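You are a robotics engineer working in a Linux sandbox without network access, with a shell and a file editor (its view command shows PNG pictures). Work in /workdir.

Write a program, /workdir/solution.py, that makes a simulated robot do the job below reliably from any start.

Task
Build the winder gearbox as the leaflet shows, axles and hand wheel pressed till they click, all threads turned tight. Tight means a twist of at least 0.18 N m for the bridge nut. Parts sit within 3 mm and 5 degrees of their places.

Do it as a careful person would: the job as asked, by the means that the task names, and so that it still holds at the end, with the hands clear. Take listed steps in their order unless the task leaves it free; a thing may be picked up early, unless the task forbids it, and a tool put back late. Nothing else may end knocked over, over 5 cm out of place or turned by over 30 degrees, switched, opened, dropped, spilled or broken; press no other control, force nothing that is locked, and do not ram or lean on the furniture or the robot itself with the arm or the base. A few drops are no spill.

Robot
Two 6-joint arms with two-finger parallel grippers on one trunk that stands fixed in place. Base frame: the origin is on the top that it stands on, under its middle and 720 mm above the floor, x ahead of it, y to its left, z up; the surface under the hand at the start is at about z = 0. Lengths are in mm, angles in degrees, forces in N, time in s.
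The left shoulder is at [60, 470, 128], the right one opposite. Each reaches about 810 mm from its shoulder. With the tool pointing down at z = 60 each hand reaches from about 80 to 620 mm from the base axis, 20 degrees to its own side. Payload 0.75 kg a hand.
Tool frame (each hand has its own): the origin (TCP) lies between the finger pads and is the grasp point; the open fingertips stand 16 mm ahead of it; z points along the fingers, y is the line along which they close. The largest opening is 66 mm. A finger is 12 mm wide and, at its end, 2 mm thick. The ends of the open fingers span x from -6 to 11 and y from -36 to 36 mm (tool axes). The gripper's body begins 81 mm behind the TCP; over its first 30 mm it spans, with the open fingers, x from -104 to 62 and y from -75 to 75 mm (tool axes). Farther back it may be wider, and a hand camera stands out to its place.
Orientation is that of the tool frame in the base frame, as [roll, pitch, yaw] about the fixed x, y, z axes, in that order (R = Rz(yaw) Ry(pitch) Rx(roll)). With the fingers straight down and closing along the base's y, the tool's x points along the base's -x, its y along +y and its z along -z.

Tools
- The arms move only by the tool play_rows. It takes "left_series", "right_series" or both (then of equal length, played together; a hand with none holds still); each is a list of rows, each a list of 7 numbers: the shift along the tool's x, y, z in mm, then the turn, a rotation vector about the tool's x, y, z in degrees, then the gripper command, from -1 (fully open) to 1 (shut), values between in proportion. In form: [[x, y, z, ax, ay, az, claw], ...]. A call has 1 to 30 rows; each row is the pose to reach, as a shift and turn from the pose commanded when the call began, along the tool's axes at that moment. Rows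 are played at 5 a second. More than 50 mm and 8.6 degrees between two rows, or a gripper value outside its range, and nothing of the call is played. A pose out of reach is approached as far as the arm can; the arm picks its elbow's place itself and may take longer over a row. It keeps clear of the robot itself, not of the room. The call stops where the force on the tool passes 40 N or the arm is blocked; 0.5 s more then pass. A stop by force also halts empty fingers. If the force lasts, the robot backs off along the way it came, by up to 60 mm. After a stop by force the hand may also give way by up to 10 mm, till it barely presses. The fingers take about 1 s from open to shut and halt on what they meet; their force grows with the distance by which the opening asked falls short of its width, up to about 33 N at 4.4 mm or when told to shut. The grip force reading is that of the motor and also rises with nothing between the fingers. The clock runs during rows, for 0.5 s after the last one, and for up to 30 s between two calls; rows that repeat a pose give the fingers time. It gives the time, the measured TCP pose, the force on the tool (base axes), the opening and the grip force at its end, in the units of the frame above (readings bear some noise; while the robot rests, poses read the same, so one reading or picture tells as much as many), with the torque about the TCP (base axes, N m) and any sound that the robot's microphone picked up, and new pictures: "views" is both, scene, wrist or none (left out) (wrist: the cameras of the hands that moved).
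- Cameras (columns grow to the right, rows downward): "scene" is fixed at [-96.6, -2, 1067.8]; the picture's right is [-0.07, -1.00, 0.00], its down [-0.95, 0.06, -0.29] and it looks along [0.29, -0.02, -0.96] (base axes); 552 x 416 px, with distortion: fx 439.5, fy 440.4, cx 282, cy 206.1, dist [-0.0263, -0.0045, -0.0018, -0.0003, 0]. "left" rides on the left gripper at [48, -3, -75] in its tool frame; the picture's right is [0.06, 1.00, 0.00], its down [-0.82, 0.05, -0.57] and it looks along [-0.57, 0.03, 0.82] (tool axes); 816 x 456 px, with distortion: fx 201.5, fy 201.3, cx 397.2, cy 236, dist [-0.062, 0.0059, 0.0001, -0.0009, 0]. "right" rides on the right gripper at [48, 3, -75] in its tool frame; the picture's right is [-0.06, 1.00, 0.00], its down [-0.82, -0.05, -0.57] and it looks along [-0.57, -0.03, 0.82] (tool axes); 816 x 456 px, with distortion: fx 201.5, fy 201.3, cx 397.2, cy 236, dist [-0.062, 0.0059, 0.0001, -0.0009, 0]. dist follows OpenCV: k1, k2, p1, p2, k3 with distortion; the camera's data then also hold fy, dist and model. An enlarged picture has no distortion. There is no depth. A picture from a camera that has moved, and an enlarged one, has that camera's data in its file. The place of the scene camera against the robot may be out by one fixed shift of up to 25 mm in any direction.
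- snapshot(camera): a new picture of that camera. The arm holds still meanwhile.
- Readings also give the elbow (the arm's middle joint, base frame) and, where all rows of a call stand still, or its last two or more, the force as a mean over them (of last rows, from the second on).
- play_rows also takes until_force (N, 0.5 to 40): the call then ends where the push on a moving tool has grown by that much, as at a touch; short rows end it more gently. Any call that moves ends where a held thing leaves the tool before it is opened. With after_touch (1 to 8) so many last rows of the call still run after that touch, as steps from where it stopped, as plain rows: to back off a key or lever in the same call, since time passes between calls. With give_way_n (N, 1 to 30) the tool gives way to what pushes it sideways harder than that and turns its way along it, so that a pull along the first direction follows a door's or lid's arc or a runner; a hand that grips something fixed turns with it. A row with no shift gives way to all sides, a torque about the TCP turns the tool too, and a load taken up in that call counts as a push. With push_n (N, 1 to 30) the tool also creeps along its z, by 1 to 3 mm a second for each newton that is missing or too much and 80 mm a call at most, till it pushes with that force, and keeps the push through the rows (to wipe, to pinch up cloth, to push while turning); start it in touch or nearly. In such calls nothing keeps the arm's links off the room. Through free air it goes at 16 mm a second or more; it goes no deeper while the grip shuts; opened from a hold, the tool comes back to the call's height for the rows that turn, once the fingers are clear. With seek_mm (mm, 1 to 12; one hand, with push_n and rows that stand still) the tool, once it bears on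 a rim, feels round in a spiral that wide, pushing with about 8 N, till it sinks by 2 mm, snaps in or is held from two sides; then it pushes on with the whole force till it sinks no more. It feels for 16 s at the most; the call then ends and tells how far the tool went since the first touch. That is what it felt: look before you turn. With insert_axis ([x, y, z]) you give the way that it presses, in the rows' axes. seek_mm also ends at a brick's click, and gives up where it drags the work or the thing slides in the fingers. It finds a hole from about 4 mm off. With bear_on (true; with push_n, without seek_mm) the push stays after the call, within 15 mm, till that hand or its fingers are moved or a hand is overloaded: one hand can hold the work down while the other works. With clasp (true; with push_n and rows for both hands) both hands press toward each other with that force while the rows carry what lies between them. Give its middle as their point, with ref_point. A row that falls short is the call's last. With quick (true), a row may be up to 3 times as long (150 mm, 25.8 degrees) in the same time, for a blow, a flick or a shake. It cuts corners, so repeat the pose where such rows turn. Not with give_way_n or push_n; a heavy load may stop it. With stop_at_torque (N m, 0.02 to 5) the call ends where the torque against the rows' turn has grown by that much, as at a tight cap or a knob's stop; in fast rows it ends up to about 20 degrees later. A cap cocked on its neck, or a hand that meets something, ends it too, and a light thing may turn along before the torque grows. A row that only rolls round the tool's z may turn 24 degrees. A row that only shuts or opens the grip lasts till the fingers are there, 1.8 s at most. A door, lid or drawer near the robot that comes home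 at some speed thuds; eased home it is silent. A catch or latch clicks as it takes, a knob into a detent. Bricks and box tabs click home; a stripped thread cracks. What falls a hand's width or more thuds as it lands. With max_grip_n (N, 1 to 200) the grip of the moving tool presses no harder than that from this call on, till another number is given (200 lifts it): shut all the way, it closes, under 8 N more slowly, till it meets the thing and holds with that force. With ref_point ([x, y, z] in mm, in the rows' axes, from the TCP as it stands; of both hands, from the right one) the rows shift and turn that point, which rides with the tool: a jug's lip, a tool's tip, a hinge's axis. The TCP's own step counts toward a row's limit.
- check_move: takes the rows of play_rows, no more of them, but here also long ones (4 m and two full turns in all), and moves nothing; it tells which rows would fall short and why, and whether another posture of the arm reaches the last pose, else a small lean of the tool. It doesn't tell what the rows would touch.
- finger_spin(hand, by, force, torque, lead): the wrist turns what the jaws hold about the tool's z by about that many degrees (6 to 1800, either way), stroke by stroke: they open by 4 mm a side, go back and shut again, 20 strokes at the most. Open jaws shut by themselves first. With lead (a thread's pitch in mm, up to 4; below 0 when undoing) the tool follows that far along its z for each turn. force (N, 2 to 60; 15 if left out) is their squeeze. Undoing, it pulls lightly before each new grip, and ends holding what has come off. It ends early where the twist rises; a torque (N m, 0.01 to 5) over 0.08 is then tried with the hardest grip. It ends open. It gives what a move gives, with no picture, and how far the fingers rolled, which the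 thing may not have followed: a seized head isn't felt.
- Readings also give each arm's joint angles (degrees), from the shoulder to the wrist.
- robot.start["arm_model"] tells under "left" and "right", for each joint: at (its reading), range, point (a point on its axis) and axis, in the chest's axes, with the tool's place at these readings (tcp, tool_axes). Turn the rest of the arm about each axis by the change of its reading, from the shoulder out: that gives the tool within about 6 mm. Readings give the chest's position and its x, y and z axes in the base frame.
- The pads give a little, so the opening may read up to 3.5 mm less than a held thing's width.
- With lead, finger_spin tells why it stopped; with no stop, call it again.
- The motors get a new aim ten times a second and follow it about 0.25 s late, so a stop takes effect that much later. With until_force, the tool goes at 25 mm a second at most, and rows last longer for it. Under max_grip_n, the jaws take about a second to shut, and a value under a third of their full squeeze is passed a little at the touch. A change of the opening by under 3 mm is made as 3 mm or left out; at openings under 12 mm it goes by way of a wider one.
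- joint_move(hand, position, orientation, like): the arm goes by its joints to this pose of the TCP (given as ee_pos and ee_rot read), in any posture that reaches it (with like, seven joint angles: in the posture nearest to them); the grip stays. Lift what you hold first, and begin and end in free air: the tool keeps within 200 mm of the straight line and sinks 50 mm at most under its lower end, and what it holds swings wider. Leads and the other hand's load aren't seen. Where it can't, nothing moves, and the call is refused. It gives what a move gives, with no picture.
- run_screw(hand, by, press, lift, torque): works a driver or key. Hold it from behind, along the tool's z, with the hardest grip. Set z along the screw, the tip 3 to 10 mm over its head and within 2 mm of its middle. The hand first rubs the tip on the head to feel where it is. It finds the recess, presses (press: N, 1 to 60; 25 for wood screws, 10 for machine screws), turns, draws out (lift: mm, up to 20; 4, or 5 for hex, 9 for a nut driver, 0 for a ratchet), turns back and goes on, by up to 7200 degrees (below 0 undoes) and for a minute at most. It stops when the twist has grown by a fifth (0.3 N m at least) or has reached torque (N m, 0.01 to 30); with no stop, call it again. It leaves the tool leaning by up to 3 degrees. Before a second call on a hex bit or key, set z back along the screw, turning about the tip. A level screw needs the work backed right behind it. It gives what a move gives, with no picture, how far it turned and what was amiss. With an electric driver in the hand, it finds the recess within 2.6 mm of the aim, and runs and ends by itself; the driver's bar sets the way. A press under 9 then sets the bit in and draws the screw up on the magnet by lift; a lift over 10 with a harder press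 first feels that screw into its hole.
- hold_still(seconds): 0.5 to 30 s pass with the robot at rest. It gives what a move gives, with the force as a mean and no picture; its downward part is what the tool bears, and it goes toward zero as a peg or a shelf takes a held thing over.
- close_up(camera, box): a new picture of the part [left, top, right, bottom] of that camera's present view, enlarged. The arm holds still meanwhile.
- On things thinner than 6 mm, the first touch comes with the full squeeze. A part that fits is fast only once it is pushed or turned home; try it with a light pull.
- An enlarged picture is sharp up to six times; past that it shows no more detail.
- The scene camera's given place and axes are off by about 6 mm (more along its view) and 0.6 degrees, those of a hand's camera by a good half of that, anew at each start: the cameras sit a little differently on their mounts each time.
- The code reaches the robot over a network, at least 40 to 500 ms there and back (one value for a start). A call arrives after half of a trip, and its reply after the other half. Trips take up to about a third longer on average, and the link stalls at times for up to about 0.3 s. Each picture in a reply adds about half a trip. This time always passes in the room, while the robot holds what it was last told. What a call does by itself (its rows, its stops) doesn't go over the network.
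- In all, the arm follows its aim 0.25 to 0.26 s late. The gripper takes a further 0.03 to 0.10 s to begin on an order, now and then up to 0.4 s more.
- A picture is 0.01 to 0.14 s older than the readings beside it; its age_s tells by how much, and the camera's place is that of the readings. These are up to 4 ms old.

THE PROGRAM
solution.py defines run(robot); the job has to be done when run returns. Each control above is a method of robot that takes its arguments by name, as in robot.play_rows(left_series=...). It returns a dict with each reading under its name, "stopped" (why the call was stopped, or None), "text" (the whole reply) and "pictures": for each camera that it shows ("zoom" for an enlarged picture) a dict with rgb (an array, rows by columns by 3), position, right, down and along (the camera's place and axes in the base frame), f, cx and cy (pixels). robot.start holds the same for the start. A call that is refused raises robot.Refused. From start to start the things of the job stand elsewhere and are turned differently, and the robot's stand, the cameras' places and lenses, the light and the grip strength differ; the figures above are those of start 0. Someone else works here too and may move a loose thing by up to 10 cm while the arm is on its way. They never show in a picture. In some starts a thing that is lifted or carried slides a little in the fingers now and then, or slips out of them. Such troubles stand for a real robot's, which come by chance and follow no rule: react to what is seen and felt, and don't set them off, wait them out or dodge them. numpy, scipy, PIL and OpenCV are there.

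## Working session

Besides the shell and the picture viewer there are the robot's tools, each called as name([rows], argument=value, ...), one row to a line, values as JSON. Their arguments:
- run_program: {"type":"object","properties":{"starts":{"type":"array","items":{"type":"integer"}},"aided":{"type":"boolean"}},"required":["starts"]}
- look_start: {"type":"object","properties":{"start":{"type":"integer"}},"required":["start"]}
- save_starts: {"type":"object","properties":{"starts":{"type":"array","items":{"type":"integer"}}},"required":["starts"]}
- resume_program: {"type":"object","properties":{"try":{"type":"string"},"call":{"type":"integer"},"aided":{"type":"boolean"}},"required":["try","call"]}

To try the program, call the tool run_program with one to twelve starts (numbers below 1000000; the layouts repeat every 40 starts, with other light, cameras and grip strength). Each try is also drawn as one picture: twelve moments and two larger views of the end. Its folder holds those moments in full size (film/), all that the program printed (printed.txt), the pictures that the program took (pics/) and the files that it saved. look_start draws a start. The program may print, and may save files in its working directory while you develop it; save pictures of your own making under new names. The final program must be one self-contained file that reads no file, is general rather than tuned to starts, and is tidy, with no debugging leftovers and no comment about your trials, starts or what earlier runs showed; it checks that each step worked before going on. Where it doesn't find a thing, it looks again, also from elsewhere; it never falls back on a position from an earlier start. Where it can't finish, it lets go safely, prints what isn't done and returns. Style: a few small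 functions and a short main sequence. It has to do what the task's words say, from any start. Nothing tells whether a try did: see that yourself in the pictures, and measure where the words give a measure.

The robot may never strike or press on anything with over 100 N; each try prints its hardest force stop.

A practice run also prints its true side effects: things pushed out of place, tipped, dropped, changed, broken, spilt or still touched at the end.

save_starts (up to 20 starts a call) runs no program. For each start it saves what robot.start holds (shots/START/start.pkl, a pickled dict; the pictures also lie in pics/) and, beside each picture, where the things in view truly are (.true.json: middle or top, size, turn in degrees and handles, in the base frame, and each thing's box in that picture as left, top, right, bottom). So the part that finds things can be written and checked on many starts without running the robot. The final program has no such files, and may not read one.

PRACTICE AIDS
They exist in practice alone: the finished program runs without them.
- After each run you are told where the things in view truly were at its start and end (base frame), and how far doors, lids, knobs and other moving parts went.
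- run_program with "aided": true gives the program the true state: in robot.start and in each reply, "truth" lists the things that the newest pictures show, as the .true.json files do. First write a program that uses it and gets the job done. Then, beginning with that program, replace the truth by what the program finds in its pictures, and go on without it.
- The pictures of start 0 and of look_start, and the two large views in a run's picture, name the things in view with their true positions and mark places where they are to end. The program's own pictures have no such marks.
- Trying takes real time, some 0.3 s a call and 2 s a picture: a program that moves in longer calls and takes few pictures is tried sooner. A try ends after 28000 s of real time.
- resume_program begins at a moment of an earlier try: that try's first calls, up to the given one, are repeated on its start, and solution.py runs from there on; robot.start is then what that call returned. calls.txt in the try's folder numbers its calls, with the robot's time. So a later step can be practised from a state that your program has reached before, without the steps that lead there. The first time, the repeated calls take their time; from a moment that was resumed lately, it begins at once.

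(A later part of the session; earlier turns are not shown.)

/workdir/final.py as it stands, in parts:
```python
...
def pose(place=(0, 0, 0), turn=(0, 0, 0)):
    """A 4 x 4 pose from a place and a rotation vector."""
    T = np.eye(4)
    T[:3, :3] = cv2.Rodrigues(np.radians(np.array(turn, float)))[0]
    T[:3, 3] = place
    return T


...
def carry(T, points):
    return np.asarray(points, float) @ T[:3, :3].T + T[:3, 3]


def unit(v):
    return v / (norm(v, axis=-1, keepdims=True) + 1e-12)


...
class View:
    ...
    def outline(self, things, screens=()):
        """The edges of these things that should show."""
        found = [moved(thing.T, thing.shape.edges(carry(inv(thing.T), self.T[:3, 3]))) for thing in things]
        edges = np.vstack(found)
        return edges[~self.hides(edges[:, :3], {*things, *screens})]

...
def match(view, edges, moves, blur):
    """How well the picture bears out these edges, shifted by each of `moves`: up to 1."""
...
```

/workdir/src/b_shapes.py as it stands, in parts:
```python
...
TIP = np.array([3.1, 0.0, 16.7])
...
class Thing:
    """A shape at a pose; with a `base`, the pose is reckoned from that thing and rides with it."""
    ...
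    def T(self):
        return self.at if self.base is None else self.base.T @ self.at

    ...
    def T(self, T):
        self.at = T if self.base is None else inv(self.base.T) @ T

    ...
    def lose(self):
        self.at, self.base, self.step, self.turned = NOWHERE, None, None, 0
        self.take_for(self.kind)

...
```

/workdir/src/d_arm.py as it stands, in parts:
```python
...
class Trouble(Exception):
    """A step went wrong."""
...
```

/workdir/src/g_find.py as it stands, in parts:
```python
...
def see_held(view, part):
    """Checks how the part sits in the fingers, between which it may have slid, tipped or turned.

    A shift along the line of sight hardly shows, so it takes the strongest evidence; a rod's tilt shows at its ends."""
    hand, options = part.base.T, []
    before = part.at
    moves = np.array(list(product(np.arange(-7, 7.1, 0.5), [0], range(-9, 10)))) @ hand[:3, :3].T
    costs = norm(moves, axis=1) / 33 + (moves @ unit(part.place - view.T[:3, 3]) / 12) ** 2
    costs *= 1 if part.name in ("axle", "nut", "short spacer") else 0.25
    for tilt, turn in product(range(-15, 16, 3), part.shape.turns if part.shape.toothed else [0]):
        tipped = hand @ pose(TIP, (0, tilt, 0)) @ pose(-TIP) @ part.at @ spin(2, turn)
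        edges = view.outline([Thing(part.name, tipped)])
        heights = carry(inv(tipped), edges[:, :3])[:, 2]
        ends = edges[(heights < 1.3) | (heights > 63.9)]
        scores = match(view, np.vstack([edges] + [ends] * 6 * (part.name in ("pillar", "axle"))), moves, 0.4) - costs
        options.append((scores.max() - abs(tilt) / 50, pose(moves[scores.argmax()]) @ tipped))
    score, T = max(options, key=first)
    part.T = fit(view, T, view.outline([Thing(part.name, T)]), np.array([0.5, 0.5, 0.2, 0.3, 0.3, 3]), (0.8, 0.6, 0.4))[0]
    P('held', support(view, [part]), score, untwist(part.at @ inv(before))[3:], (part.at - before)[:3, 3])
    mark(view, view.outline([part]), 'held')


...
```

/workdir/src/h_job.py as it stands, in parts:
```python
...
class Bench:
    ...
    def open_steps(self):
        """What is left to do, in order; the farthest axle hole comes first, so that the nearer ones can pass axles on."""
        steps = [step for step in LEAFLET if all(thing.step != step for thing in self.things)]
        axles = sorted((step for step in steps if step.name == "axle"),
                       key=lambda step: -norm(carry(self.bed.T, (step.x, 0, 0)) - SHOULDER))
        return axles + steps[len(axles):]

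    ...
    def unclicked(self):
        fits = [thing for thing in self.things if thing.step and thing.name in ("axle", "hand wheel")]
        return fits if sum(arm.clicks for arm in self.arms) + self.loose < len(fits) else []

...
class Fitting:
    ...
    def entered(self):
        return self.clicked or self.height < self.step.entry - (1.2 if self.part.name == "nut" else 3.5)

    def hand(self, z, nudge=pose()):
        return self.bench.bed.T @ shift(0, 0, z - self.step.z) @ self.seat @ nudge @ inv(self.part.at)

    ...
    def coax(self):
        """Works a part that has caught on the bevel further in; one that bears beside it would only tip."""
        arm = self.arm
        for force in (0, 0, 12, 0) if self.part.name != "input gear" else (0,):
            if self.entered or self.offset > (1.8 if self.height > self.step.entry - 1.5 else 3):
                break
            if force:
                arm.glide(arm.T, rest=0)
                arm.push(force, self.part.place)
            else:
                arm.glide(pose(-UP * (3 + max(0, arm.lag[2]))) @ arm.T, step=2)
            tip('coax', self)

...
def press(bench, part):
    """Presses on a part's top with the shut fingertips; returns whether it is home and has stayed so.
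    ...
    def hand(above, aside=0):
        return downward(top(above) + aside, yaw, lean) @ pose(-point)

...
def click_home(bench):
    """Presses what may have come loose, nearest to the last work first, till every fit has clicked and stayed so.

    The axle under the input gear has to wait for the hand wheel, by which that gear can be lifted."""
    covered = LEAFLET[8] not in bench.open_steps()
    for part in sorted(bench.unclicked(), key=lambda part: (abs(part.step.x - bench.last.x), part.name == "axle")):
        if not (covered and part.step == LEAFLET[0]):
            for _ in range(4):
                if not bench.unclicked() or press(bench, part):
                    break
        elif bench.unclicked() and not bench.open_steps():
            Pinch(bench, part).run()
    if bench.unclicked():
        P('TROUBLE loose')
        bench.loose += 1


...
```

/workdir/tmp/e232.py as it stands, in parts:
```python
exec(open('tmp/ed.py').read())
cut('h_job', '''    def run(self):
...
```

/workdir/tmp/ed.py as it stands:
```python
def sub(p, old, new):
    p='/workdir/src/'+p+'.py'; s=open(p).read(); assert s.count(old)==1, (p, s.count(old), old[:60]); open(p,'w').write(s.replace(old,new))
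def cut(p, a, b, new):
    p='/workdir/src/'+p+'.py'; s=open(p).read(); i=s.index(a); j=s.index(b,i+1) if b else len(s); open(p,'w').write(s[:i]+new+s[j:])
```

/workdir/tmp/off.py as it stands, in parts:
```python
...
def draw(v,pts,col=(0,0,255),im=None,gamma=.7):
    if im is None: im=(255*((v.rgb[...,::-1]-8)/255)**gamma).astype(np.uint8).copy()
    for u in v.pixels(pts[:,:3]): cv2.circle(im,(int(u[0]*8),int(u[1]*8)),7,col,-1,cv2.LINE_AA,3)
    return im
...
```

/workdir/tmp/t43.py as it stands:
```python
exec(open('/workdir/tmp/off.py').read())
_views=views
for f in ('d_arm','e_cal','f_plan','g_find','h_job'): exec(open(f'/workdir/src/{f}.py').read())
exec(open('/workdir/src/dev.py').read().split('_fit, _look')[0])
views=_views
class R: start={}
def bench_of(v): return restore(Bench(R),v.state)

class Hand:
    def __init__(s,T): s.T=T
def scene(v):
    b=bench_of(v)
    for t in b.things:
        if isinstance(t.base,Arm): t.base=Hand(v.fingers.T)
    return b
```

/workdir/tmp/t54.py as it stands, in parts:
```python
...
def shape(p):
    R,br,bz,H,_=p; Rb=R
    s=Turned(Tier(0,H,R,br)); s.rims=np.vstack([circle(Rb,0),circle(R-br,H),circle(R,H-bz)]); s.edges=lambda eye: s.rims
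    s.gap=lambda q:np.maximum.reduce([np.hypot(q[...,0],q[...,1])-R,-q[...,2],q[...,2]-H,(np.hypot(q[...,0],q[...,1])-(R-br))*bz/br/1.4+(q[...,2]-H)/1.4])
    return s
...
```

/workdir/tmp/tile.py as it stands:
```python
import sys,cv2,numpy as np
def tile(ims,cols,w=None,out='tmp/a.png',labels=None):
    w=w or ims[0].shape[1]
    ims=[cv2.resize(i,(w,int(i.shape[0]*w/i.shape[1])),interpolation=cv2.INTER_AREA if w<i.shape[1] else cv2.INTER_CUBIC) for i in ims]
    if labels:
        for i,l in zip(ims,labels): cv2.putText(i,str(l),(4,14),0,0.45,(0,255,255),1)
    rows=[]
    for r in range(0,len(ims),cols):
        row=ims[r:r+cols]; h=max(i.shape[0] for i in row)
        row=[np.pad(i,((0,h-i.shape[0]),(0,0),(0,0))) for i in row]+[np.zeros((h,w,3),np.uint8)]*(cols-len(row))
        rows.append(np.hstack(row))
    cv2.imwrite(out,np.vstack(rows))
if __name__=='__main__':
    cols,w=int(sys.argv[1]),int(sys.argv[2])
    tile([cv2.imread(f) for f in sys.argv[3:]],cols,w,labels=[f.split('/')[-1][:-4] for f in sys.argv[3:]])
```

View /workdir/tmp/a.png

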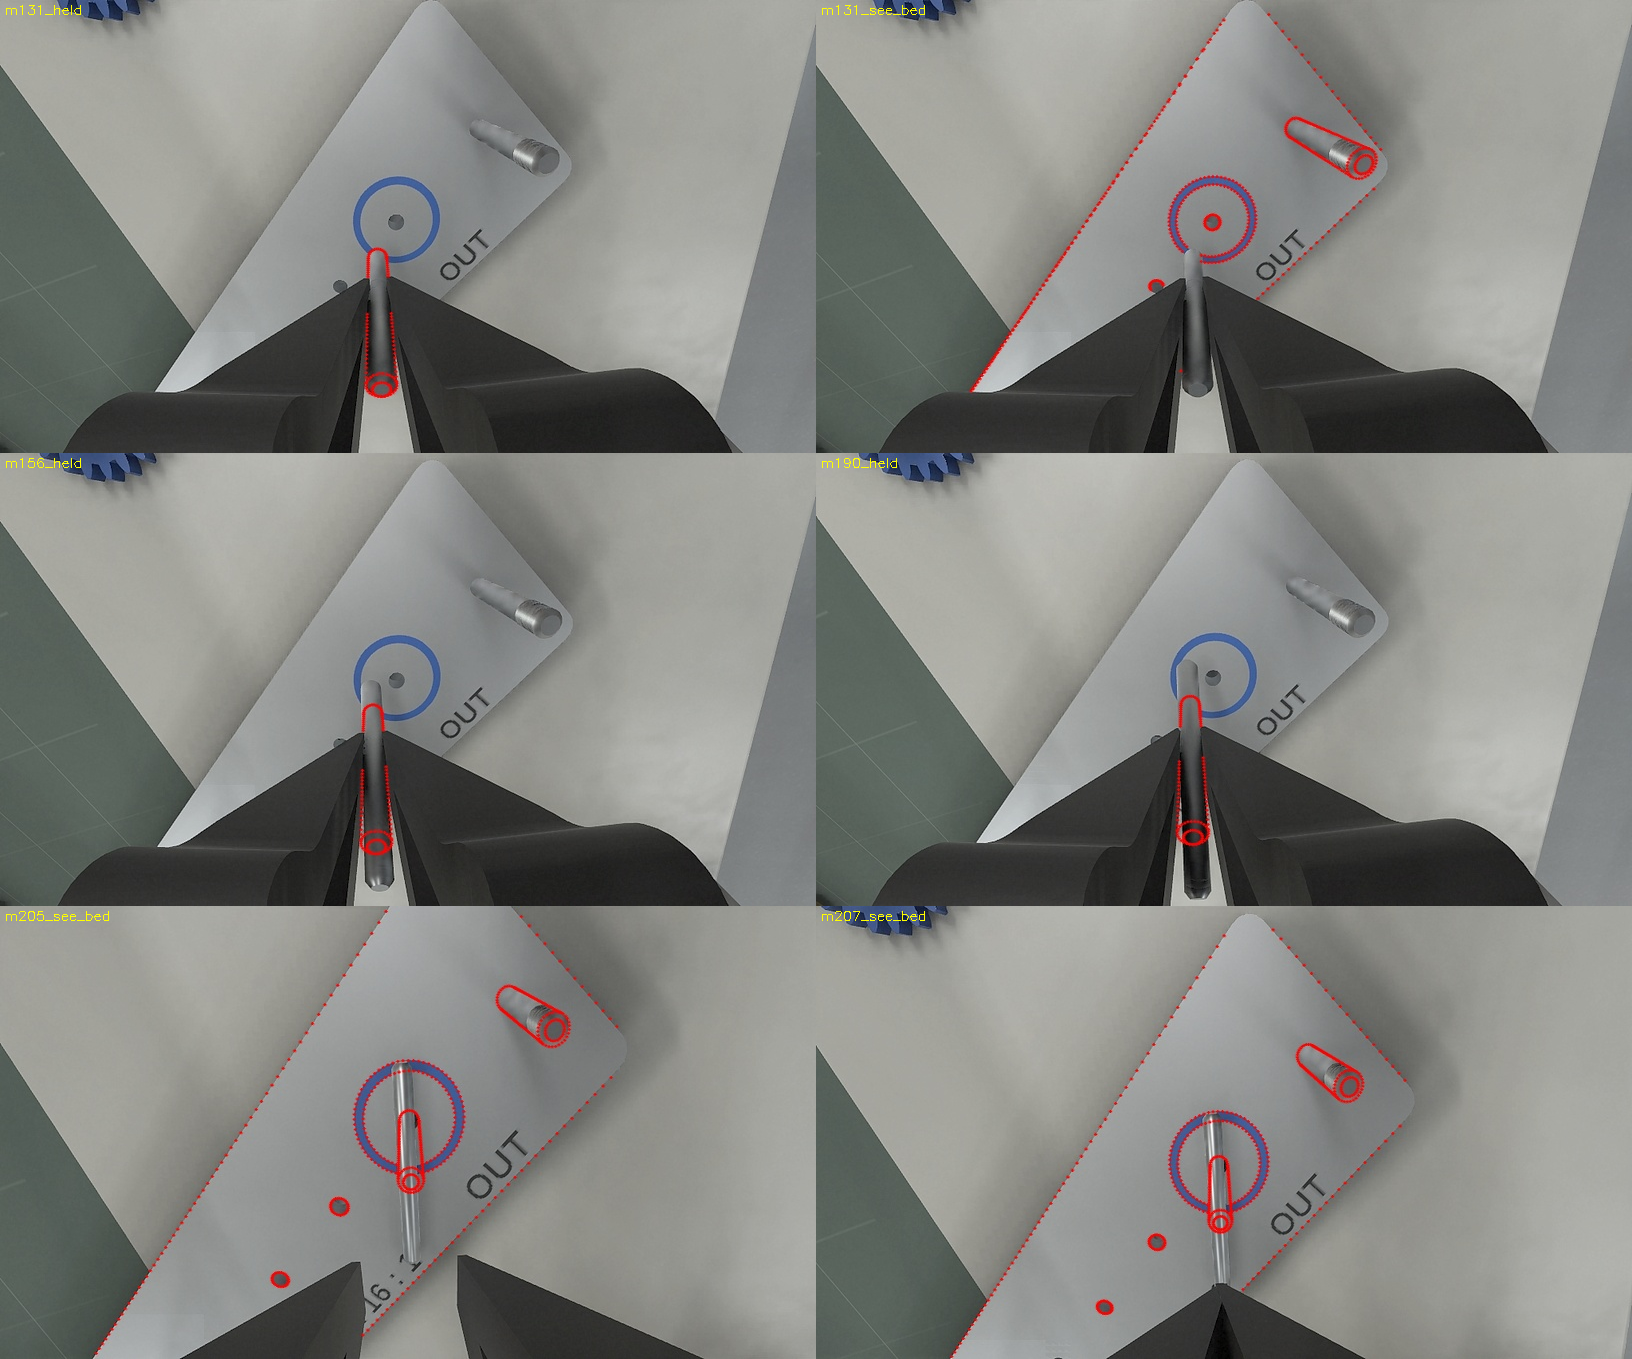

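```bash
cd /workdir && cat > tmp/t162.py <<'EOF'
import glob,re,numpy as np
rows=[]
for f in sorted(glob.glob('runs/0[89]*/out.txt')):
    if int(f[5:8])<86: continue
    cur=None; seq=[]; L=open(f).read().split('\n')
    for i,l in enumerate(L):
        m=re.match(r"\[\d+\] move (\D+) \[",l)
        if m: cur=m.group(1); seq=[]
        m=re.match(r"\[(\d+)\] (enter|coax|down) \[([^\]]*)\] F \[([^\]]*)\]",l)
        if not m: continue
        v=np.array(m.group(3).split(),float); F=np.array(m.group(4).split(','),float)
        if m.group(2)=='enter': seq=[]
        if m.group(2)!='down': seq.append((v,F))
        elif seq:
            ok=any('snap' in x for x in L[i-2:i+12])
            rows.append((cur,np.hypot(*seq[-1][0][:2]),len(seq),f[5:16],m.group(1),[tuple(s[0][:3]) for s in seq],tuple(v[:3]),ok,seq[-1][1][2])); seq=[]
for name in sorted({r[0] for r in rows}):
    R=[r for r in rows if r[0]==name]; o=np.array([r[1] for r in R]); print(name,len(R),np.percentile(o,(50,90,97,100)).round(2))
R=sorted([r for r in rows if r[0]=='axle'],key=lambda r:-r[1])
for r in R[:16]: print('%.2f'%r[1],r[3],r[4],' '.join('(%.1f %.1f %.1f)'%s for s in r[5]),'-> (%.1f %.1f %.1f)'%r[6],r[7],r[8])
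print('not snapped:')
for r in R:
    if not r[7]: print('%.2f'%r[1],r[3],r[4],' '.join('(%.1f %.1f %.1f)'%s for s in r[5]),'-> (%.1f %.1f %.1f)'%r[6],r[7],r[8])
EOF
python3 tmp/t162.py; grep -hE "^\[[0-9]+\] held" runs/09[0-5]*/out.txt | awk '{print $4}' | sort -n | head -30 | tr '\n' ' '
```

```text
axle 194 [0.62 1.26 1.85 3.72]
bridge 30 [0.87 1.09 1.35 1.52]
double gear 103 [1.17 2.17 2.51 2.97]
long spacer 37 [1.27 2.43 2.65 3.33]
medium spacer 37 [1.23 2.19 2.49 2.69]
output gear 33 [1.18 1.92 2.49 2.8 ]
pillar 64 [1.17 1.71 1.91 2.86]
short spacer 37 [1.11 2.13 2.43 2.73]
3.72 097_start61 137 (0.5 -0.3 7.6) (1.7 1.4 7.0) (2.6 2.6 6.4) -> (5.7 6.6 4.2) False 12.3
3.38 090_start40 347 (2.2 -2.6 5.2) -> (2.0 -2.7 5.0) False 2.7
2.57 088_start31 202 (-0.3 2.5 4.2) -> (-0.3 1.9 1.3) True 0.9
2.31 097_start61 196 (-1.6 -1.7 3.5) -> (0.2 -0.8 1.1) False 1.4
2.29 086_start24 177 (-1.1 0.8 9.6) (-2.2 -0.5 4.1) -> (-1.9 -0.4 1.0) True 2.0
2.23 086_start29 175 (0.2 2.2 3.6) -> (-0.1 1.8 -1.6) True -0.7
1.75 090_start40 447 (0.7 -1.6 4.2) -> (0.8 -1.2 4.1) True 2.7
1.51 091_start49 146 (-1.5 -0.3 4.0) -> (-0.5 0.4 1.3) True 1.3
1.49 097_start61 166 (-0.9 -1.2 5.0) -> (1.5 1.9 3.6) False 3.9
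1.44 086_start24 303 (-1.0 -1.1 4.0) -> (-0.8 -0.5 1.2) True 1.6
1.42 088_start32 268 (0.7 -1.2 4.4) -> (0.8 -0.9 -1.1) True 1.3
1.40 088_start31 170 (-0.6 1.3 3.1) -> (0.1 0.6 1.3) True 1.8
1.39 090_start41 221 (-0.8 1.2 4.3) -> (-0.3 0.9 1.9) True 0.8
1.37 090_start43 173 (0.3 -1.4 2.9) -> (0.2 -1.3 0.9) True 3.2
1.36 086_start22 250 (-0.5 1.3 2.1) -> (-0.1 0.6 1.2) True 0.6
1.33 088_start22 125 (-0.1 -1.3 4.1) -> (-0.2 -0.4 2.5) True 2.2
not snapped:
3.72 097_start61 137 (0.5 -0.3 7.6) (1.7 1.4 7.0) (2.6 2.6 6.4) -> (5.7 6.6 4.2) False 12.3
3.38 090_start40 347 (2.2 -2.6 5.2) -> (2.0 -2.7 5.0) False 2.7
2.31 097_start61 196 (-1.6 -1.7 3.5) -> (0.2 -0.8 1.1) False 1.4
1.49 097_start61 166 (-0.9 -1.2 5.0) -> (1.5 1.9 3.6) False 3.9
0.22 0.25 0.26 0.26 0.26 0.27 0.27 0.28 0.28 0.29 0.29 0.30 0.30 0.31 0.31 0.32 0.32 0.32 0.32 0.32 0.32 0.32 0.33 0.33 0.33 0.33 0.33 0.34 0.34 0.34 
```

```bash
cd /workdir && cat > tmp/e233.py <<'EOF'
exec(open('tmp/ed.py').read())
sub('h_job', '''        return self.clicked or self.height < self.step.entry - (1.2 if self.part.name == "nut" else 3.5)
''', '''        """An axle that bears beside its hole seems to sink, too, but it tips and lets the hand stray."""
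        astray = self.part.name == "axle" and self.offset > 3
        return self.clicked or not astray and self.height < self.step.entry - (1.2 if self.part.name == "nut" else 3.5)
''')
sub('h_job', '''            if self.entered or self.offset > (1.8 if self.height > self.step.entry - 1.5 else 3):
''', '''            caught = self.part.name != "axle" and self.height < self.step.entry - 1.5
            if self.entered or self.offset > (3 if caught else 1.8):
''')
sub('g_find', '''    for tilt, turn in product(range(-15, 16, 3), part.shape.turns if part.shape.toothed else [0]):
''', '''    tilts = range(-42, 43, 3) if part.name == "axle" else range(-15, 16, 3)
    for tilt, turn in product(tilts, part.shape.turns if part.shape.toothed else [0]):
''')
sub('g_find', "scores.max() - abs(tilt) / 50,", "scores.max() - min(abs(tilt), 15) / 50,")
cut('h_job', '''            for _ in range(4):
                if not bench.unclicked() or press(bench, part):''', '''        elif bench.unclicked() and not bench.open_steps():''', '''            home = any(not bench.unclicked() or press(bench, part) for _ in range(4))
            if not home and bench.unclicked() and bench.last.name == "axle":
                part.lose()
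                raise Trouble("the axle does not stand in its hole")
''')
EOF
python3 tmp/e233.py; cat > tmp/t163.py <<'EOF'
exec(open('/workdir/tmp/t43.py').read())
import resource
def mark(*a): pass
ims=[]
for run in sys.argv[1:]:
    for v in views(run):
        if v.who!='line_up': continue
        b=scene(v); p=[t for t in b.things if isinstance(t.base,Hand)]
        if not p or p[0].name!='axle': continue
        def P(*a): print(run,v.n,'%.1fs'%(time.time()-t0),*[np.round(x,2) if not isinstance(x,str) else x for x in a],flush=True)
        t0=time.time(); see_held(v,p[0])
        if run=='097_start61' and v.n in (156,190): ims.append(draw(v,v.outline(p)))
if ims: cv2.imwrite('tmp/a.png',np.hstack(ims))
EOF
export OMP_NUM_THREADS=1; (python3 tmp/t163.py 097_start61 097_start60 > tmp/o1.txt 2>&1 &  python3 tmp/t163.py 090_start40 090_start41 091_start52 091_start53 > tmp/o2.txt 2>&1; wait); cat tmp/o1.txt tmp/o2.txt
```

```text
097_start61 106 0.7s held 0.6 0.56 [-0.   -0.08  0.01] [ 0.05  0.19 -0.93]
097_start61 112 0.7s held 0.55 0.48 [-0.03  0.04  0.01] [-0.02 -0.04 -0.  ]
097_start61 131 0.7s held 0.52 0.42 [ 0.05 -0.03 -0.  ] [ 0.18 -0.05  0.01]
097_start61 156 0.7s held 0.52 0.21 [ 0.03 41.99 -0.01] [18.47 -0.01 -6.69]
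097_start61 190 0.8s held 0.78 0.36 [ 0.08 41.98 -0.03] [17.35 -0.06 -9.32]
097_start61 280 0.8s held 0.57 0.57 [ 0.03 -0.12 -0.01] [ 0.62  0.13 -0.92]
097_start61 299 0.8s held 0.51 0.54 [ 0.21 -0.05 -0.01] [ 0.18 -0.2   1.01]
097_start61 324 0.7s held 0.57 0.58 [ 0.1  -0.04 -0.05] [ 0.31  0.06 -0.06]
097_start61 345 0.8s held 0.53 0.53 [ 0.27 -0.07 -0.01] [-0.07 -0.13  0.01]
097_start61 371 0.9s held 0.63 0.69 [ 0.1   0.05 -0.04] [0.02 0.03 0.11]
097_start61 395 0.8s held 0.57 0.58 [ 0.18 -0.07 -0.08] [0.11 0.01 0.04]
097_start60 97 0.9s held 0.67 0.65 [ 0.05 -0.1   0.  ] [ 0.69  0.14 -0.97]
097_start60 103 1.0s held 0.62 0.64 [ 0.03 -0.06 -0.  ] [-0.35 -0.03  0.03]
097_start60 128 0.9s held 0.54 0.61 [-0.05 -0.17  0.01] [-0.38 -0.13  0.03]
097_start60 141 0.8s held 0.53 0.56 [-0.05  0.03  0.01] [ 0.   -0.   -1.01]
097_start60 167 0.7s held 0.61 0.66 [ 0.05 -0.13 -0.  ] [-0.07  0.08 -0.9 ]
097_start60 186 0.8s held 0.56 0.61 [ 0.04 -0.14  0.  ] [ 0.12 -0.18  0.02]
097_start60 209 0.8s held 0.72 0.85 [ 0.13 -0.11 -0.04] [0.23 0.02 0.04]
097_start60 232 0.7s held 0.65 0.64 [ 0.1  -0.13 -0.01] [ 0.49  0.05 -0.92]
097_start60 260 0.8s held 0.67 0.55 [ 0.05 -0.03 -0.  ] [-0.27  0.1   0.08]
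090_start40 86 0.7s held 0.34 0.25 [ 0.12 -0.05  0.02] [0.22 0.08 0.05]
090_start40 96 0.7s held 0.24 0.24 [ 0.02 -0.09  0.  ] [-0.02  0.01 -0.  ]
090_start40 108 0.7s held 0.33 0.18 [ 0.18 -0.04  0.06] [2.87 0.01 0.98]
090_start40 119 0.7s held 0.33 0.22 [-0.02  0.01 -0.01] [-1.05  0.01 -0.02]
090_start40 125 0.7s held 0.45 0.25 [ 0.05 -0.05  0.04] [0.1  0.02 0.05]
090_start40 133 0.7s held 0.43 0.35 [ 0.03 -0.04  0.01] [-0.35  0.   -0.94]
090_start40 140 0.7s held 0.33 0.23 [-0.06  0.01 -0.02] [-0.02 -0.02 -0.  ]
090_start40 149 0.7s held 0.41 0.23 [-0.07  0.03 -0.03] [-0.56 -0.03 -1.02]
090_start40 155 0.7s held 0.35 0.32 [-0.08  0.06 -0.03] [-0.56  0.06 -0.03]
090_start40 160 0.7s held 0.4 0.26 [-0.02  0.02 -0.01] [-0.5  0.  -0. ]
090_start40 182 1.0s held 0.45 0.31 [0.12 0.01 0.06] [-0.05 -0.02 -0.01]
090_start40 196 1.0s held 0.42 0.27 [-0.03 -0.02 -0.03] [ 0.51 -0.1   0.01]
090_start40 206 0.8s held 0.36 0.31 [0.1  0.03 0.04] [-0.56 -0.02 -0.02]
090_start40 220 0.7s held 0.44 0.3 [0.09 0.03 0.04] [-0.1  -0.02 -0.03]
090_start40 224 0.7s held 0.35 0.28 [0.06 0.02 0.02] [-0.05 -0.03 -0.01]
090_start40 234 0.7s held 0.46 0.36 [ 0.06 -0.05  0.02] [-0.9  -0.02  0.03]
090_start40 242 0.7s held 0.47 0.3 [0.06 0.04 0.03] [-0.14 -0.05 -0.04]
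090_start40 250 0.7s held 0.31 0.26 [0.09 0.03 0.05] [-0.06 -0.03 -0.02]
090_start40 254 0.7s held 0.47 0.33 [ 0.04 -0.04  0.02] [-0.48  0.    0.02]
090_start40 261 0.7s held 0.36 0.27 [0.02 0.02 0.01] [-0.07 -0.01 -0.02]
090_start40 284 0.7s held 0.47 0.3 [ 0.    0.02 -0.01] [-0.09 -0.08 -0.02]
090_start40 293 0.7s held 0.39 0.26 [-0.   -0.06 -0.01] [ 0.06 -0.01  0.04]
090_start40 298 0.7s held 0.47 0.32 [0.02 0.05 0.01] [-0.17 -0.   -0.05]
090_start40 309 0.7s held 0.44 0.26 [ 0.02  0.01 -0.  ] [-0.07 -0.06 -0.01]
090_start40 314 0.7s held 0.41 0.31 [0.02 0.03 0.01] [-0.12  0.01 -0.03]
090_start40 324 0.7s held 0.46 0.28 [ 0.01  0.04 -0.01] [-0.16 -0.12 -0.05]
090_start40 332 0.7s held 0.37 0.26 [0.02 0.02 0.01] [-0.12  0.   -0.03]
090_start40 338 0.7s held 0.4 0.27 [0.02 0.05 0.01] [-0.18 -0.01 -0.06]
090_start40 342 0.8s held 0.42 0.3 [-0.04  3.02 -0.01] [3.39 0.13 0.48]
090_start40 366 0.8s held 0.47 0.31 [-0.02 -0.02 -0.03] [-0.01 -0.05  0.01]
090_start40 372 0.7s held 0.46 0.31 [-0.05  3.07 -0.01] [2.7  0.14 1.4 ]
090_start40 380 1.1s held 0.38 0.27 [ 0.   -0.02 -0.01] [ 0.01 -0.01  0.01]
090_start40 390 1.0s held 0.41 0.27 [-0.02  0.02 -0.01] [-0.08  0.   -0.02]
090_start40 395 1.0s held 0.47 0.32 [0.06 0.04 0.03] [-0.11 -0.01 -0.04]
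090_start40 405 1.0s held 0.39 0.28 [-0.02 -0.05 -0.03] [ 0.05 -0.    0.03]
090_start40 420 1.0s held 0.45 0.29 [ 0.   -0.01 -0.01] [-0.5  -0.03  0.01]
090_start40 426 1.0s held 0.36 0.25 [-0.01  0.02 -0.03] [-0.1  -0.05 -0.03]
090_start40 430 0.9s held 0.4 0.29 [0.02 0.02 0.02] [-0.08  0.07 -0.02]
090_start40 468 0.9s held 0.38 0.33 [ 0.11 -3.04 -0.  ] [-0.48 -0.08  0.75]
090_start40 480 0.9s held 0.31 0.36 [ 0.13 -3.02  0.06] [-0.13 -0.23 -0.27]
090_start40 503 0.9s held 0.37 0.32 [ 0.15 -3.07  0.05] [-0.44 -0.05  0.78]
090_start40 513 1.0s held 0.35 0.4 [0.08 0.04 0.05] [ 0.2  -0.01 -0.07]
090_start40 545 0.9s held 0.35 0.23 [ 0.08 -3.02  0.  ] [-0.42 -0.03 -0.28]
090_start40 552 0.7s held 0.38 0.16 [0.16 2.94 0.04] [ 0.29  0.19 -0.79]
090_start40 559 0.7s held 0.32 0.25 [ 0.   2.9 -0. ] [ 3.2  -0.18  0.37]
090_start40 568 0.7s held 0.3 0.22 [-0.09 -0.01 -0.03] [-0.46 -0.01 -0.99]
090_start40 573 0.8s held 0.4 0.17 [-0.03 -0.01 -0.01] [-0.51  0.07 -0.01]
090_start40 590 0.7s held 0.41 0.26 [-0.03 -0.04 -0.01] [-0.43  0.02  0.03]
090_start40 596 0.7s held 0.32 0.16 [-0.05  0.06 -0.01] [-0.65  0.07 -0.06]
090_start40 603 0.7s held 0.34 0.13 [ 0.01 -0.06  0.  ] [-0.34  0.08  0.06]
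090_start40 608 0.9s held 0.23 0.24 [ 0.04 -0.02  0.03] [0.09 0.04 0.04]
090_start40 615 0.7s held 0.36 0.16 [ 0.04 -0.04  0.01] [-0.33  0.02  0.06]
090_start40 637 0.7s held 0.32 0.18 [-0.01 -0.02 -0.  ] [ 0.61 -0.07  0.04]
090_start40 649 0.8s held 0.32 0.14 [-0.   -0.01 -0.  ] [0.03 0.03 0.01]
090_start40 664 0.7s held 0.42 0.25 [-0.08 -0.02 -0.02] [-0.33 -0.01 -0.95]
090_start40 675 0.8s held 0.34 0.19 [0.03 0.   0.01] [-0.42  0.02  0.02]
090_start40 681 1.0s held 0.41 0.17 [0.01 0.03 0.01] [-0.08  0.06 -0.03]
090_start40 698 1.0s held 0.42 0.28 [0.03 0.   0.01] [-0.24 -0.04  0.08]
090_start40 708 1.0s held 0.38 0.2 [0.02 0.02 0.  ] [-0.49 -0.03 -0.  ]
090_start40 718 1.0s held 0.32 0.15 [-0.03  0.05 -0.01] [ 0.89  0.02 -0.04]
090_start40 724 1.0s held 0.35 0.22 [ 0.04 -0.06  0.02] [ 0.12 -0.04  0.04]
090_start40 735 1.0s held 0.3 0.18 [0.02 0.04 0.  ] [-0.55 -0.01 -1.02]
090_start40 758 1.0s held 0.42 0.17 [0.12 5.94 0.06] [ 5.29 -0.09  1.94]
090_start40 769 0.7s held 0.32 0.17 [-0.02 -0.04 -0.  ] [ 0.12 -0.02  0.04]
090_start40 783 0.7s held 0.42 0.28 [-0.02 -0.07 -0.  ] [-0.36 -0.02  0.05]
090_start40 800 0.8s held 0.32 0.12 [0.02 0.02 0.  ] [-0.5   0.06 -0.01]
090_start40 812 0.7s held 0.29 0.12 [-0.02  0.06 -0.01] [-0.15 -0.   -0.06]
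090_start40 822 0.7s held 0.38 0.21 [-0.01 -0.01  0.  ] [0.19 0.01 0.07]
090_start40 834 0.7s held 0.41 0.1 [0.07 5.98 0.03] [4.41 0.06 1.87]
090_start40 844 0.7s held 0.2 0.18 [0.07 0.07 0.02] [ 0.39 -0.12 -0.04]
090_start40 850 0.7s held 0.34 0.17 [ 0.01 -0.02  0.  ] [-0.38  0.03  0.04]
090_start40 857 0.8s held 0.33 0.15 [-0.03 -0.06 -0.01] [ 0.16 -0.01  0.05]
090_start40 881 0.8s held 0.38 0.12 [0.08 6.06 0.05] [5.16 0.   1.89]
090_start40 892 0.7s held 0.3 0.16 [0.01 0.01 0.  ] [ 0.02 -0.06 -0.  ]
090_start40 902 0.7s held 0.42 0.24 [-0.01 -0.01 -0.  ] [ 0.01  0.02 -1.  ]
090_start40 915 0.8s held 0.38 0.2 [-0.   -0.02  0.  ] [-0.47  0.04  0.01]
090_start40 926 0.7s held 0.36 0.15 [0.07 6.   0.06] [5.28 0.03 1.95]
090_start40 935 0.8s held 0.41 0.28 [-0.07 -0.04 -0.02] [ 0.19 -0.02 -0.94]
090_start40 946 0.8s held 0.25 0.16 [ 0.09 -0.02  0.05] [-0.96  0.09  0.02]
090_start40 957 1.2s held 0.38 0.21 [-0.04 -0.   -0.01] [-0.02  0.01 -0.01]
090_start40 966 0.7s held 0.4 0.22 [-0.01 -0.04 -0.  ] [-0.42  0.02 -0.97]
090_start40 971 0.8s held 0.33 0.16 [ 0.02 -0.    0.01] [ 0.04 -0.01  0.01]
090_start41 97 0.8s held 0.58 0.69 [ 0.12 -0.14  0.  ] [-0.06  0.08  0.02]
090_start41 117 0.8s held 0.42 0.41 [ 0.05 -0.05 -0.  ] [-0.58 -0.04  0.02]
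090_start41 147 1.0s held 0.66 0.63 [ 0.1  -0.15 -0.02] [-0.52 -0.04  0.08]
090_start41 167 1.0s held 0.57 0.51 [ 0.1  -0.12 -0.01] [-0.14  0.01  0.05]
090_start41 190 1.0s held 0.62 0.68 [ 0.18 -0.09 -0.02] [0.07 0.07 0.02]
090_start41 214 1.1s held 0.57 0.63 [ 0.2  -0.05 -0.  ] [0.21 0.04 0.02]
091_start52 85 1.1s held 0.47 0.61 [ 0.07 -0.1   0.  ] [-0.18  0.02  0.01]
091_start52 105 1.1s held 0.66 0.78 [ 0.01 -0.13  0.01] [-0.15  0.07  0.02]
091_start52 131 1.1s held 0.65 0.72 [ 0.02 -0.08  0.  ] [-0.17  0.05  0.02]
091_start52 155 1.1s held 0.67 0.75 [ 0.12 -0.08  0.01] [-0.31  0.01  0.01]
091_start52 179 1.1s held 0.63 0.69 [ 0.13 -0.02  0.01] [-0.15  0.04  0.  ]
091_start53 88 0.8s held 0.37 0.33 [ 0.11 -0.1   0.02] [ 0.51 -0.03  1.01]
091_start53 112 0.9s held 0.62 0.57 [ 0.04 -2.97  0.02] [-0.41  0.05 -0.21]
091_start53 135 0.8s held 0.46 0.55 [0.05 0.06 0.  ] [ 0.53  0.02 -0.01]
091_start53 162 0.8s held 0.63 0.57 [-0.02 -2.99 -0.01] [-0.51  0.02 -0.21]
091_start53 186 0.7s held 0.58 0.52 [ 0.12 -3.03  0.05] [-0.85 -0.01 -0.12]
```

View /workdir/tmp/a.png

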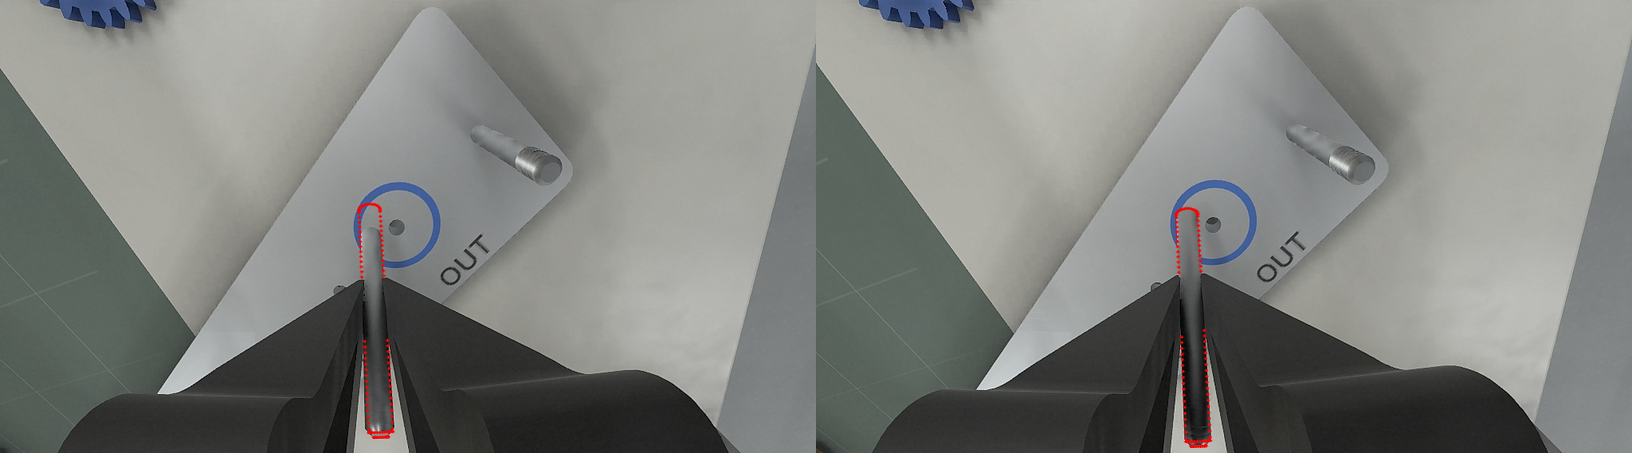

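```bash
cd /workdir && grep -E "=====|TROUBLE|enter|coax|down|click|gripped|calibrated" runs/090_start40/out.txt | cut -c1-150 | head -60; cat > tmp/t164.py <<'EOF'
exec(open('/workdir/tmp/t43.py').read())
for v in views('097_start61'):
    if v.n not in (156,190): continue
    b=scene(v); part=[t for t in b.things if isinstance(t.base,Hand)][0]; hand=part.base.T; view=v
    moves = np.array(list(product(np.arange(-7, 7.1, 0.5), [0], range(-9, 10)))) @ hand[:3, :3].T
    costs = norm(moves, axis=1) / 33 + (moves @ unit(part.place - view.T[:3, 3]) / 12) ** 2
    print(v.n)
    for tilt in range(0,55,3):
        tipped = hand @ pose(TIP, (0, tilt, 0)) @ pose(-TIP) @ part.at
        edges = view.outline([Thing(part.name, tipped)])
        heights = carry(inv(tipped), edges[:, :3])[:, 2]
        ends = edges[(heights < 1.3) | (heights > 63.9)]
        s = match(view, np.vstack([edges] + [ends] * 6), moves, 0.4); i=(s-costs).argmax()
        print(tilt,len(edges),len(ends),'%.2f %.2f'%(s[i],(s-costs)[i]),moves[i]@hand[:3,:3], 'foot %.2f top %.2f'%tuple(match(view,np.vstack([e]*3),moves[i:i+1],0.4)[0] for e in (edges[heights<1.3],edges[heights>63.9])))
EOF
python3 tmp/t164.py; python3 tmp/tile.py 2 816 runs/090_start40/m086_held.jpg runs/090_start40/m108_held.jpg runs/090_start40/m125_held.jpg runs/090_start40/m125_see_bed.jpg
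```

```text
[34] calibrated [0.98 0.98 0.94 0.9  0.96 0.98 0.96 0.98 0.91 0.98] [0.06 0.   0.02 1.44 3.26 0.11] [-1.05 -0.16 -0.53  3.47  1.98 -2.  ] [ 207.9    3
[73] ===== Step(name='axle', x=72.7, z=6.0, entry=16.0) t 191.20
[80] gripped 4.50 [-0.8   0.52 26.55]
[82] ===== held t 208.40
[93] enter [-1.61  0.34  9.48  0.5  -0.22] F [-3.4, 12.0, 4.7] w 4.50
[94] coax [-1.97  0.15  9.45  0.43 -0.01] F [0.2, 0.4, 6.8] w 4.50
[101] enter [ 0.04  1.17  9.85  1.28 -1.01] F [-4.2, 13.2, 5.5] w 4.50
[102] coax [-0.15  1.11  9.84  1.28 -1.01] F [0.4, -2.1, 9.6] w 4.50
[103] coax [-0.22  1.18  9.84  1.35 -0.94] F [1.3, -1.8, 9.0] w 4.50
[105] coax [-0.43  1.22  9.54  1.35 -0.94] F [2.8, -6.2, 11.3] w 4.50
[106] coax [-0.32  1.15  9.54  1.35 -0.94] F [-1.6, 2.8, 8.3] w 4.50
[112] enter [-0.2   0.04  9.62  0.38  0.21] F [-2.2, 4.9, 6.9] w 4.50
[113] coax [-0.33 -0.03  9.63  0.47  0.43] F [-2.6, 9.5, 4.0] w 4.50
[114] coax [-0.49 -0.11  9.57  0.77  0.72] F [2.0, -2.9, 9.6] w 4.50
[116] coax [0.3  0.57 9.51 0.91 0.59] F [3.3, -4.8, 13.8] w 4.50
[117] coax [-0.1   0.4   9.52  1.02  0.94] F [0.2, 4.3, 7.9] w 4.50
[122] enter [-1.2   1.21 10.46  0.83 -0.57] F [-3.8, 10.1, 5.2] w 4.50
[123] coax [-1.81  1.15 10.6   1.35 -0.06] F [3.8, -6.7, 11.0] w 4.50
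[127] enter [ 0.52  0.91 10.65  0.15 -0.08] F [-1.4, 6.0, 6.5] w 4.50
[128] coax [ 0.02  0.85 10.66  0.46  0.5 ] F [2.6, -5.6, 10.9] w 4.50
[129] coax [ 0.13  0.79 10.75  0.5   0.93] F [-2.9, 8.4, 6.8] w 4.50
[131] coax [ 0.98  1.51 10.61  0.71  0.73] F [0.7, -0.9, 10.1] w 4.50
[138] enter [-2.59  0.25 10.45  0.35  0.43] F [-3.7, 10.5, 6.0] w 4.50
[142] enter [ 0.57 -0.84 10.39  0.8   0.23] F [-4.0, 10.7, 8.1] w 4.50
[143] coax [ 0.35 -1.01 10.41  1.04  0.73] F [0.5, 0.4, 9.5] w 4.50
[144] coax [ 0.64 -1.03 10.6   1.07  1.16] F [-3.4, 8.8, 5.5] w 4.50
[146] coax [ 0.69 -0.91 10.43  1.16  1.23] F [1.1, -5.8, 11.4] w 4.50
[147] coax [ 0.65 -1.11 10.47  1.47  1.67] F [2.6, -2.8, 11.0] w 4.50
[153] enter [-3.21  1.86 11.52  0.24  0.34] F [-1.6, 3.7, 6.2] w 4.50
[158] enter [ 1.18 -3.09 11.24 -0.33  0.73] F [-4.0, 9.4, 7.6] w 4.50
[163] enter [-3.93  3.24 11.37  0.89  0.09] F [-1.5, 4.5, 7.8] w 4.50
[163] TROUBLE the axle does not go on
[177] ===== Step(name='axle', x=72.7, z=6.0, entry=16.0) t 368.10
[177] ===== held t 368.10
[189] enter [-1.23  0.35 11.2   0.38  0.69] F [-4.4, 12.0, 7.3] w 4.50
[190] coax [-1.7   0.11 11.17  0.41  1.12] F [2.8, -3.6, 12.5] w 4.80
[191] coax [-1.71  0.1  11.28  0.57  1.55] F [0.5, -0.7, 10.8] w 4.80
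[193] coax [-1.24 -0.55 11.27  0.43  1.4 ] F [2.6, -5.6, 11.4] w 4.50
[194] coax [-1.43 -0.69 11.24  0.34  1.83] F [-0.5, 2.5, 7.9] w 4.50
[199] enter [-0.26 -0.29 11.23 -0.21 -0.07] F [-2.2, 7.1, 9.3] w 4.50
[200] coax [-0.53 -0.36 11.19 -0.26  0.28] F [4.2, -4.7, 11.3] w 4.50
[201] coax [-0.35 -0.29 11.08 -0.22  0.71] F [-4.1, 9.7, 6.8] w 4.50
[203] coax [-0.75 -0.72 11.08 -0.22  0.71] F [1.8, -3.5, 11.4] w 4.50
[204] coax [-1.01 -0.91 11.13 -0.39  1.2 ] F [-3.1, 7.2, 7.6] w 4.50
[213] enter [-0.6  -1.27 11.35  0.37  0.61] F [-2.2, 9.6, 6.7] w 4.50
[214] coax [-0.72 -1.49 11.23  0.34  0.96] F [-2.9, 9.5, 4.7] w 4.50
[215] coax [-0.94 -1.53 11.31  0.35  1.24] F [3.6, -5.7, 9.6] w 4.50
[217] coax [-0.07 -1.01 11.24  0.41  1.04] F [2.5, -5.1, 11.9] w 4.50
[218] coax [-0.11 -1.19 11.31  0.34  1.25] F [3.2, -6.3, 10.0] w 4.50
[222] enter [-2.65 -0.86 11.19  0.06  0.19] F [-1.2, 2.8, 7.9] w 4.50
[227] enter [-1.17  0.84 11.17  0.04  0.19] F [-3.3, 8.0, 6.9] w 4.50
[228] coax [-1.38  0.59 11.04 -0.01  0.54] F [-3.4, 9.8, 6.5] w 4.50
[229] coax [-1.52  0.53 11.1  -0.12  0.96] F [1.2, -1.6, 10.3] w 4.50
[231] coax [-1.08  1.17 10.99 -0.13  0.96] F [3.3, -8.2, 12.5] w 4.50
[232] coax [-1.34  0.97 10.95 -0.29  1.46] F [0.3, 1.5, 7.1] w 4.50
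[240] enter [-2.08 -1.68 11.06 -0.15  0.58] F [-2.1, 5.6, 8.2] w 4.50
[244] enter [ 0.75 -1.25 10.94  0.65 -0.15] F [-0.4, 3.2, 7.6] w 4.50
[245] coax [ 0.55 -1.42 10.9   0.54  0.27] F [-2.4, 7.8, 7.0] w 4.50
[246] coax [ 0.4  -1.56 10.86  0.49  0.63] F [0.9, 0.6, 11.0] w 4.50
[248] coax [ 0.93 -1.56 10.48  0.49  0.49] F [1.1, -2.2, 10.4] w 4.50
156
0 126 41 0.16 0.14 [-0.5 -0.  -0. ] foot 0.16 top 0.13
3 128 41 0.19 0.15 [-0.5 -0.   1. ] foot 0.18 top 0.14
6 125 41 0.18 0.14 [1. 0. 1.] foot 0.17 top 0.09
9 124 41 0.32 0.21 [3.5 0.  1. ] foot 0.63 top 0.07
12 123 41 0.32 0.24 [2.5 0.  1. ] foot 0.65 top -0.00
15 123 41 0.34 0.29 [1.5 0.  0. ] foot 0.63 top 0.05
18 123 41 0.31 0.29 [0.5 0.  0. ] foot 0.64 top 0.02
21 123 41 0.48 0.40 [-0.  0. -2.] foot 0.62 top 0.39
24 123 41 0.54 0.49 [-1. -0. -1.] foot 0.64 top 0.53
27 122 41 0.54 0.43 [-2.5 -0.   1. ] foot 0.61 top 0.59
30 119 41 0.43 0.43 [0. 0. 0.] foot 0.16 top 0.56
33 119 41 0.47 0.47 [0. 0. 0.] foot 0.16 top 0.66
36 121 41 0.49 0.49 [0. 0. 0.] foot 0.19 top 0.69
39 120 41 0.52 0.51 [0.5 0.  0. ] foot 0.13 top 0.78
42 109 33 0.52 0.51 [0.5 0.  0. ] foot 0.20 top 0.82
45 107 31 0.46 0.46 [0. 0. 0.] foot 0.19 top 0.71
48 106 30 0.44 0.44 [0. 0. 0.] foot 0.18 top 0.68
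51 105 29 0.43 0.42 [-0.5 -0.  -0. ] foot 0.17 top 0.72
54 105 29 0.44 0.40 [-0.5 -0.  -1. ] foot 0.16 top 0.70
190
0 125 41 0.21 0.16 [ 1.5 -0.  -0. ] foot 0.20 top -0.03
3 127 41 0.18 0.15 [-0.  0.  1.] foot 0.20 top -0.05
6 125 41 0.37 0.18 [-5.5  0.  -3. ] foot 0.31 top 0.30
9 124 41 0.33 0.21 [-3.5  0.  -2. ] foot 0.27 top 0.23
12 121 41 0.40 0.25 [-3.  0. -3.] foot 0.28 top 0.34
15 123 41 0.38 0.27 [-3.  0. -2.] foot 0.26 top 0.34
18 121 41 0.36 0.27 [-3.  0. -1.] foot 0.26 top 0.33
21 120 41 0.35 0.28 [-2.  0. -1.] foot 0.29 top 0.29
24 122 41 0.44 0.30 [-4.  0. -2.] foot 0.28 top 0.46
27 121 41 0.48 0.37 [-3.  0. -2.] foot 0.28 top 0.52
30 120 41 0.53 0.40 [-4.  0. -1.] foot 0.26 top 0.63
33 118 41 0.45 0.43 [ 0.5 -0.  -0. ] foot 0.80 top 0.14
36 118 41 0.58 0.49 [ 0.5 -0.  -2. ] foot 0.78 top 0.44
39 117 41 0.75 0.61 [-0.5  0.  -3. ] foot 0.64 top 0.83
42 108 33 0.79 0.66 [-1. -0. -3.] foot 0.72 top 0.89
45 107 31 0.74 0.61 [-1.5  0.  -3. ] foot 0.73 top 0.74
48 107 30 0.71 0.58 [-2.  0. -3.] foot 0.71 top 0.66
51 105 29 0.70 0.56 [-2.5  0.  -3. ] foot 0.67 top 0.63
54 106 29 0.65 0.54 [-3.  0. -2.] foot 0.63 top 0.53
```

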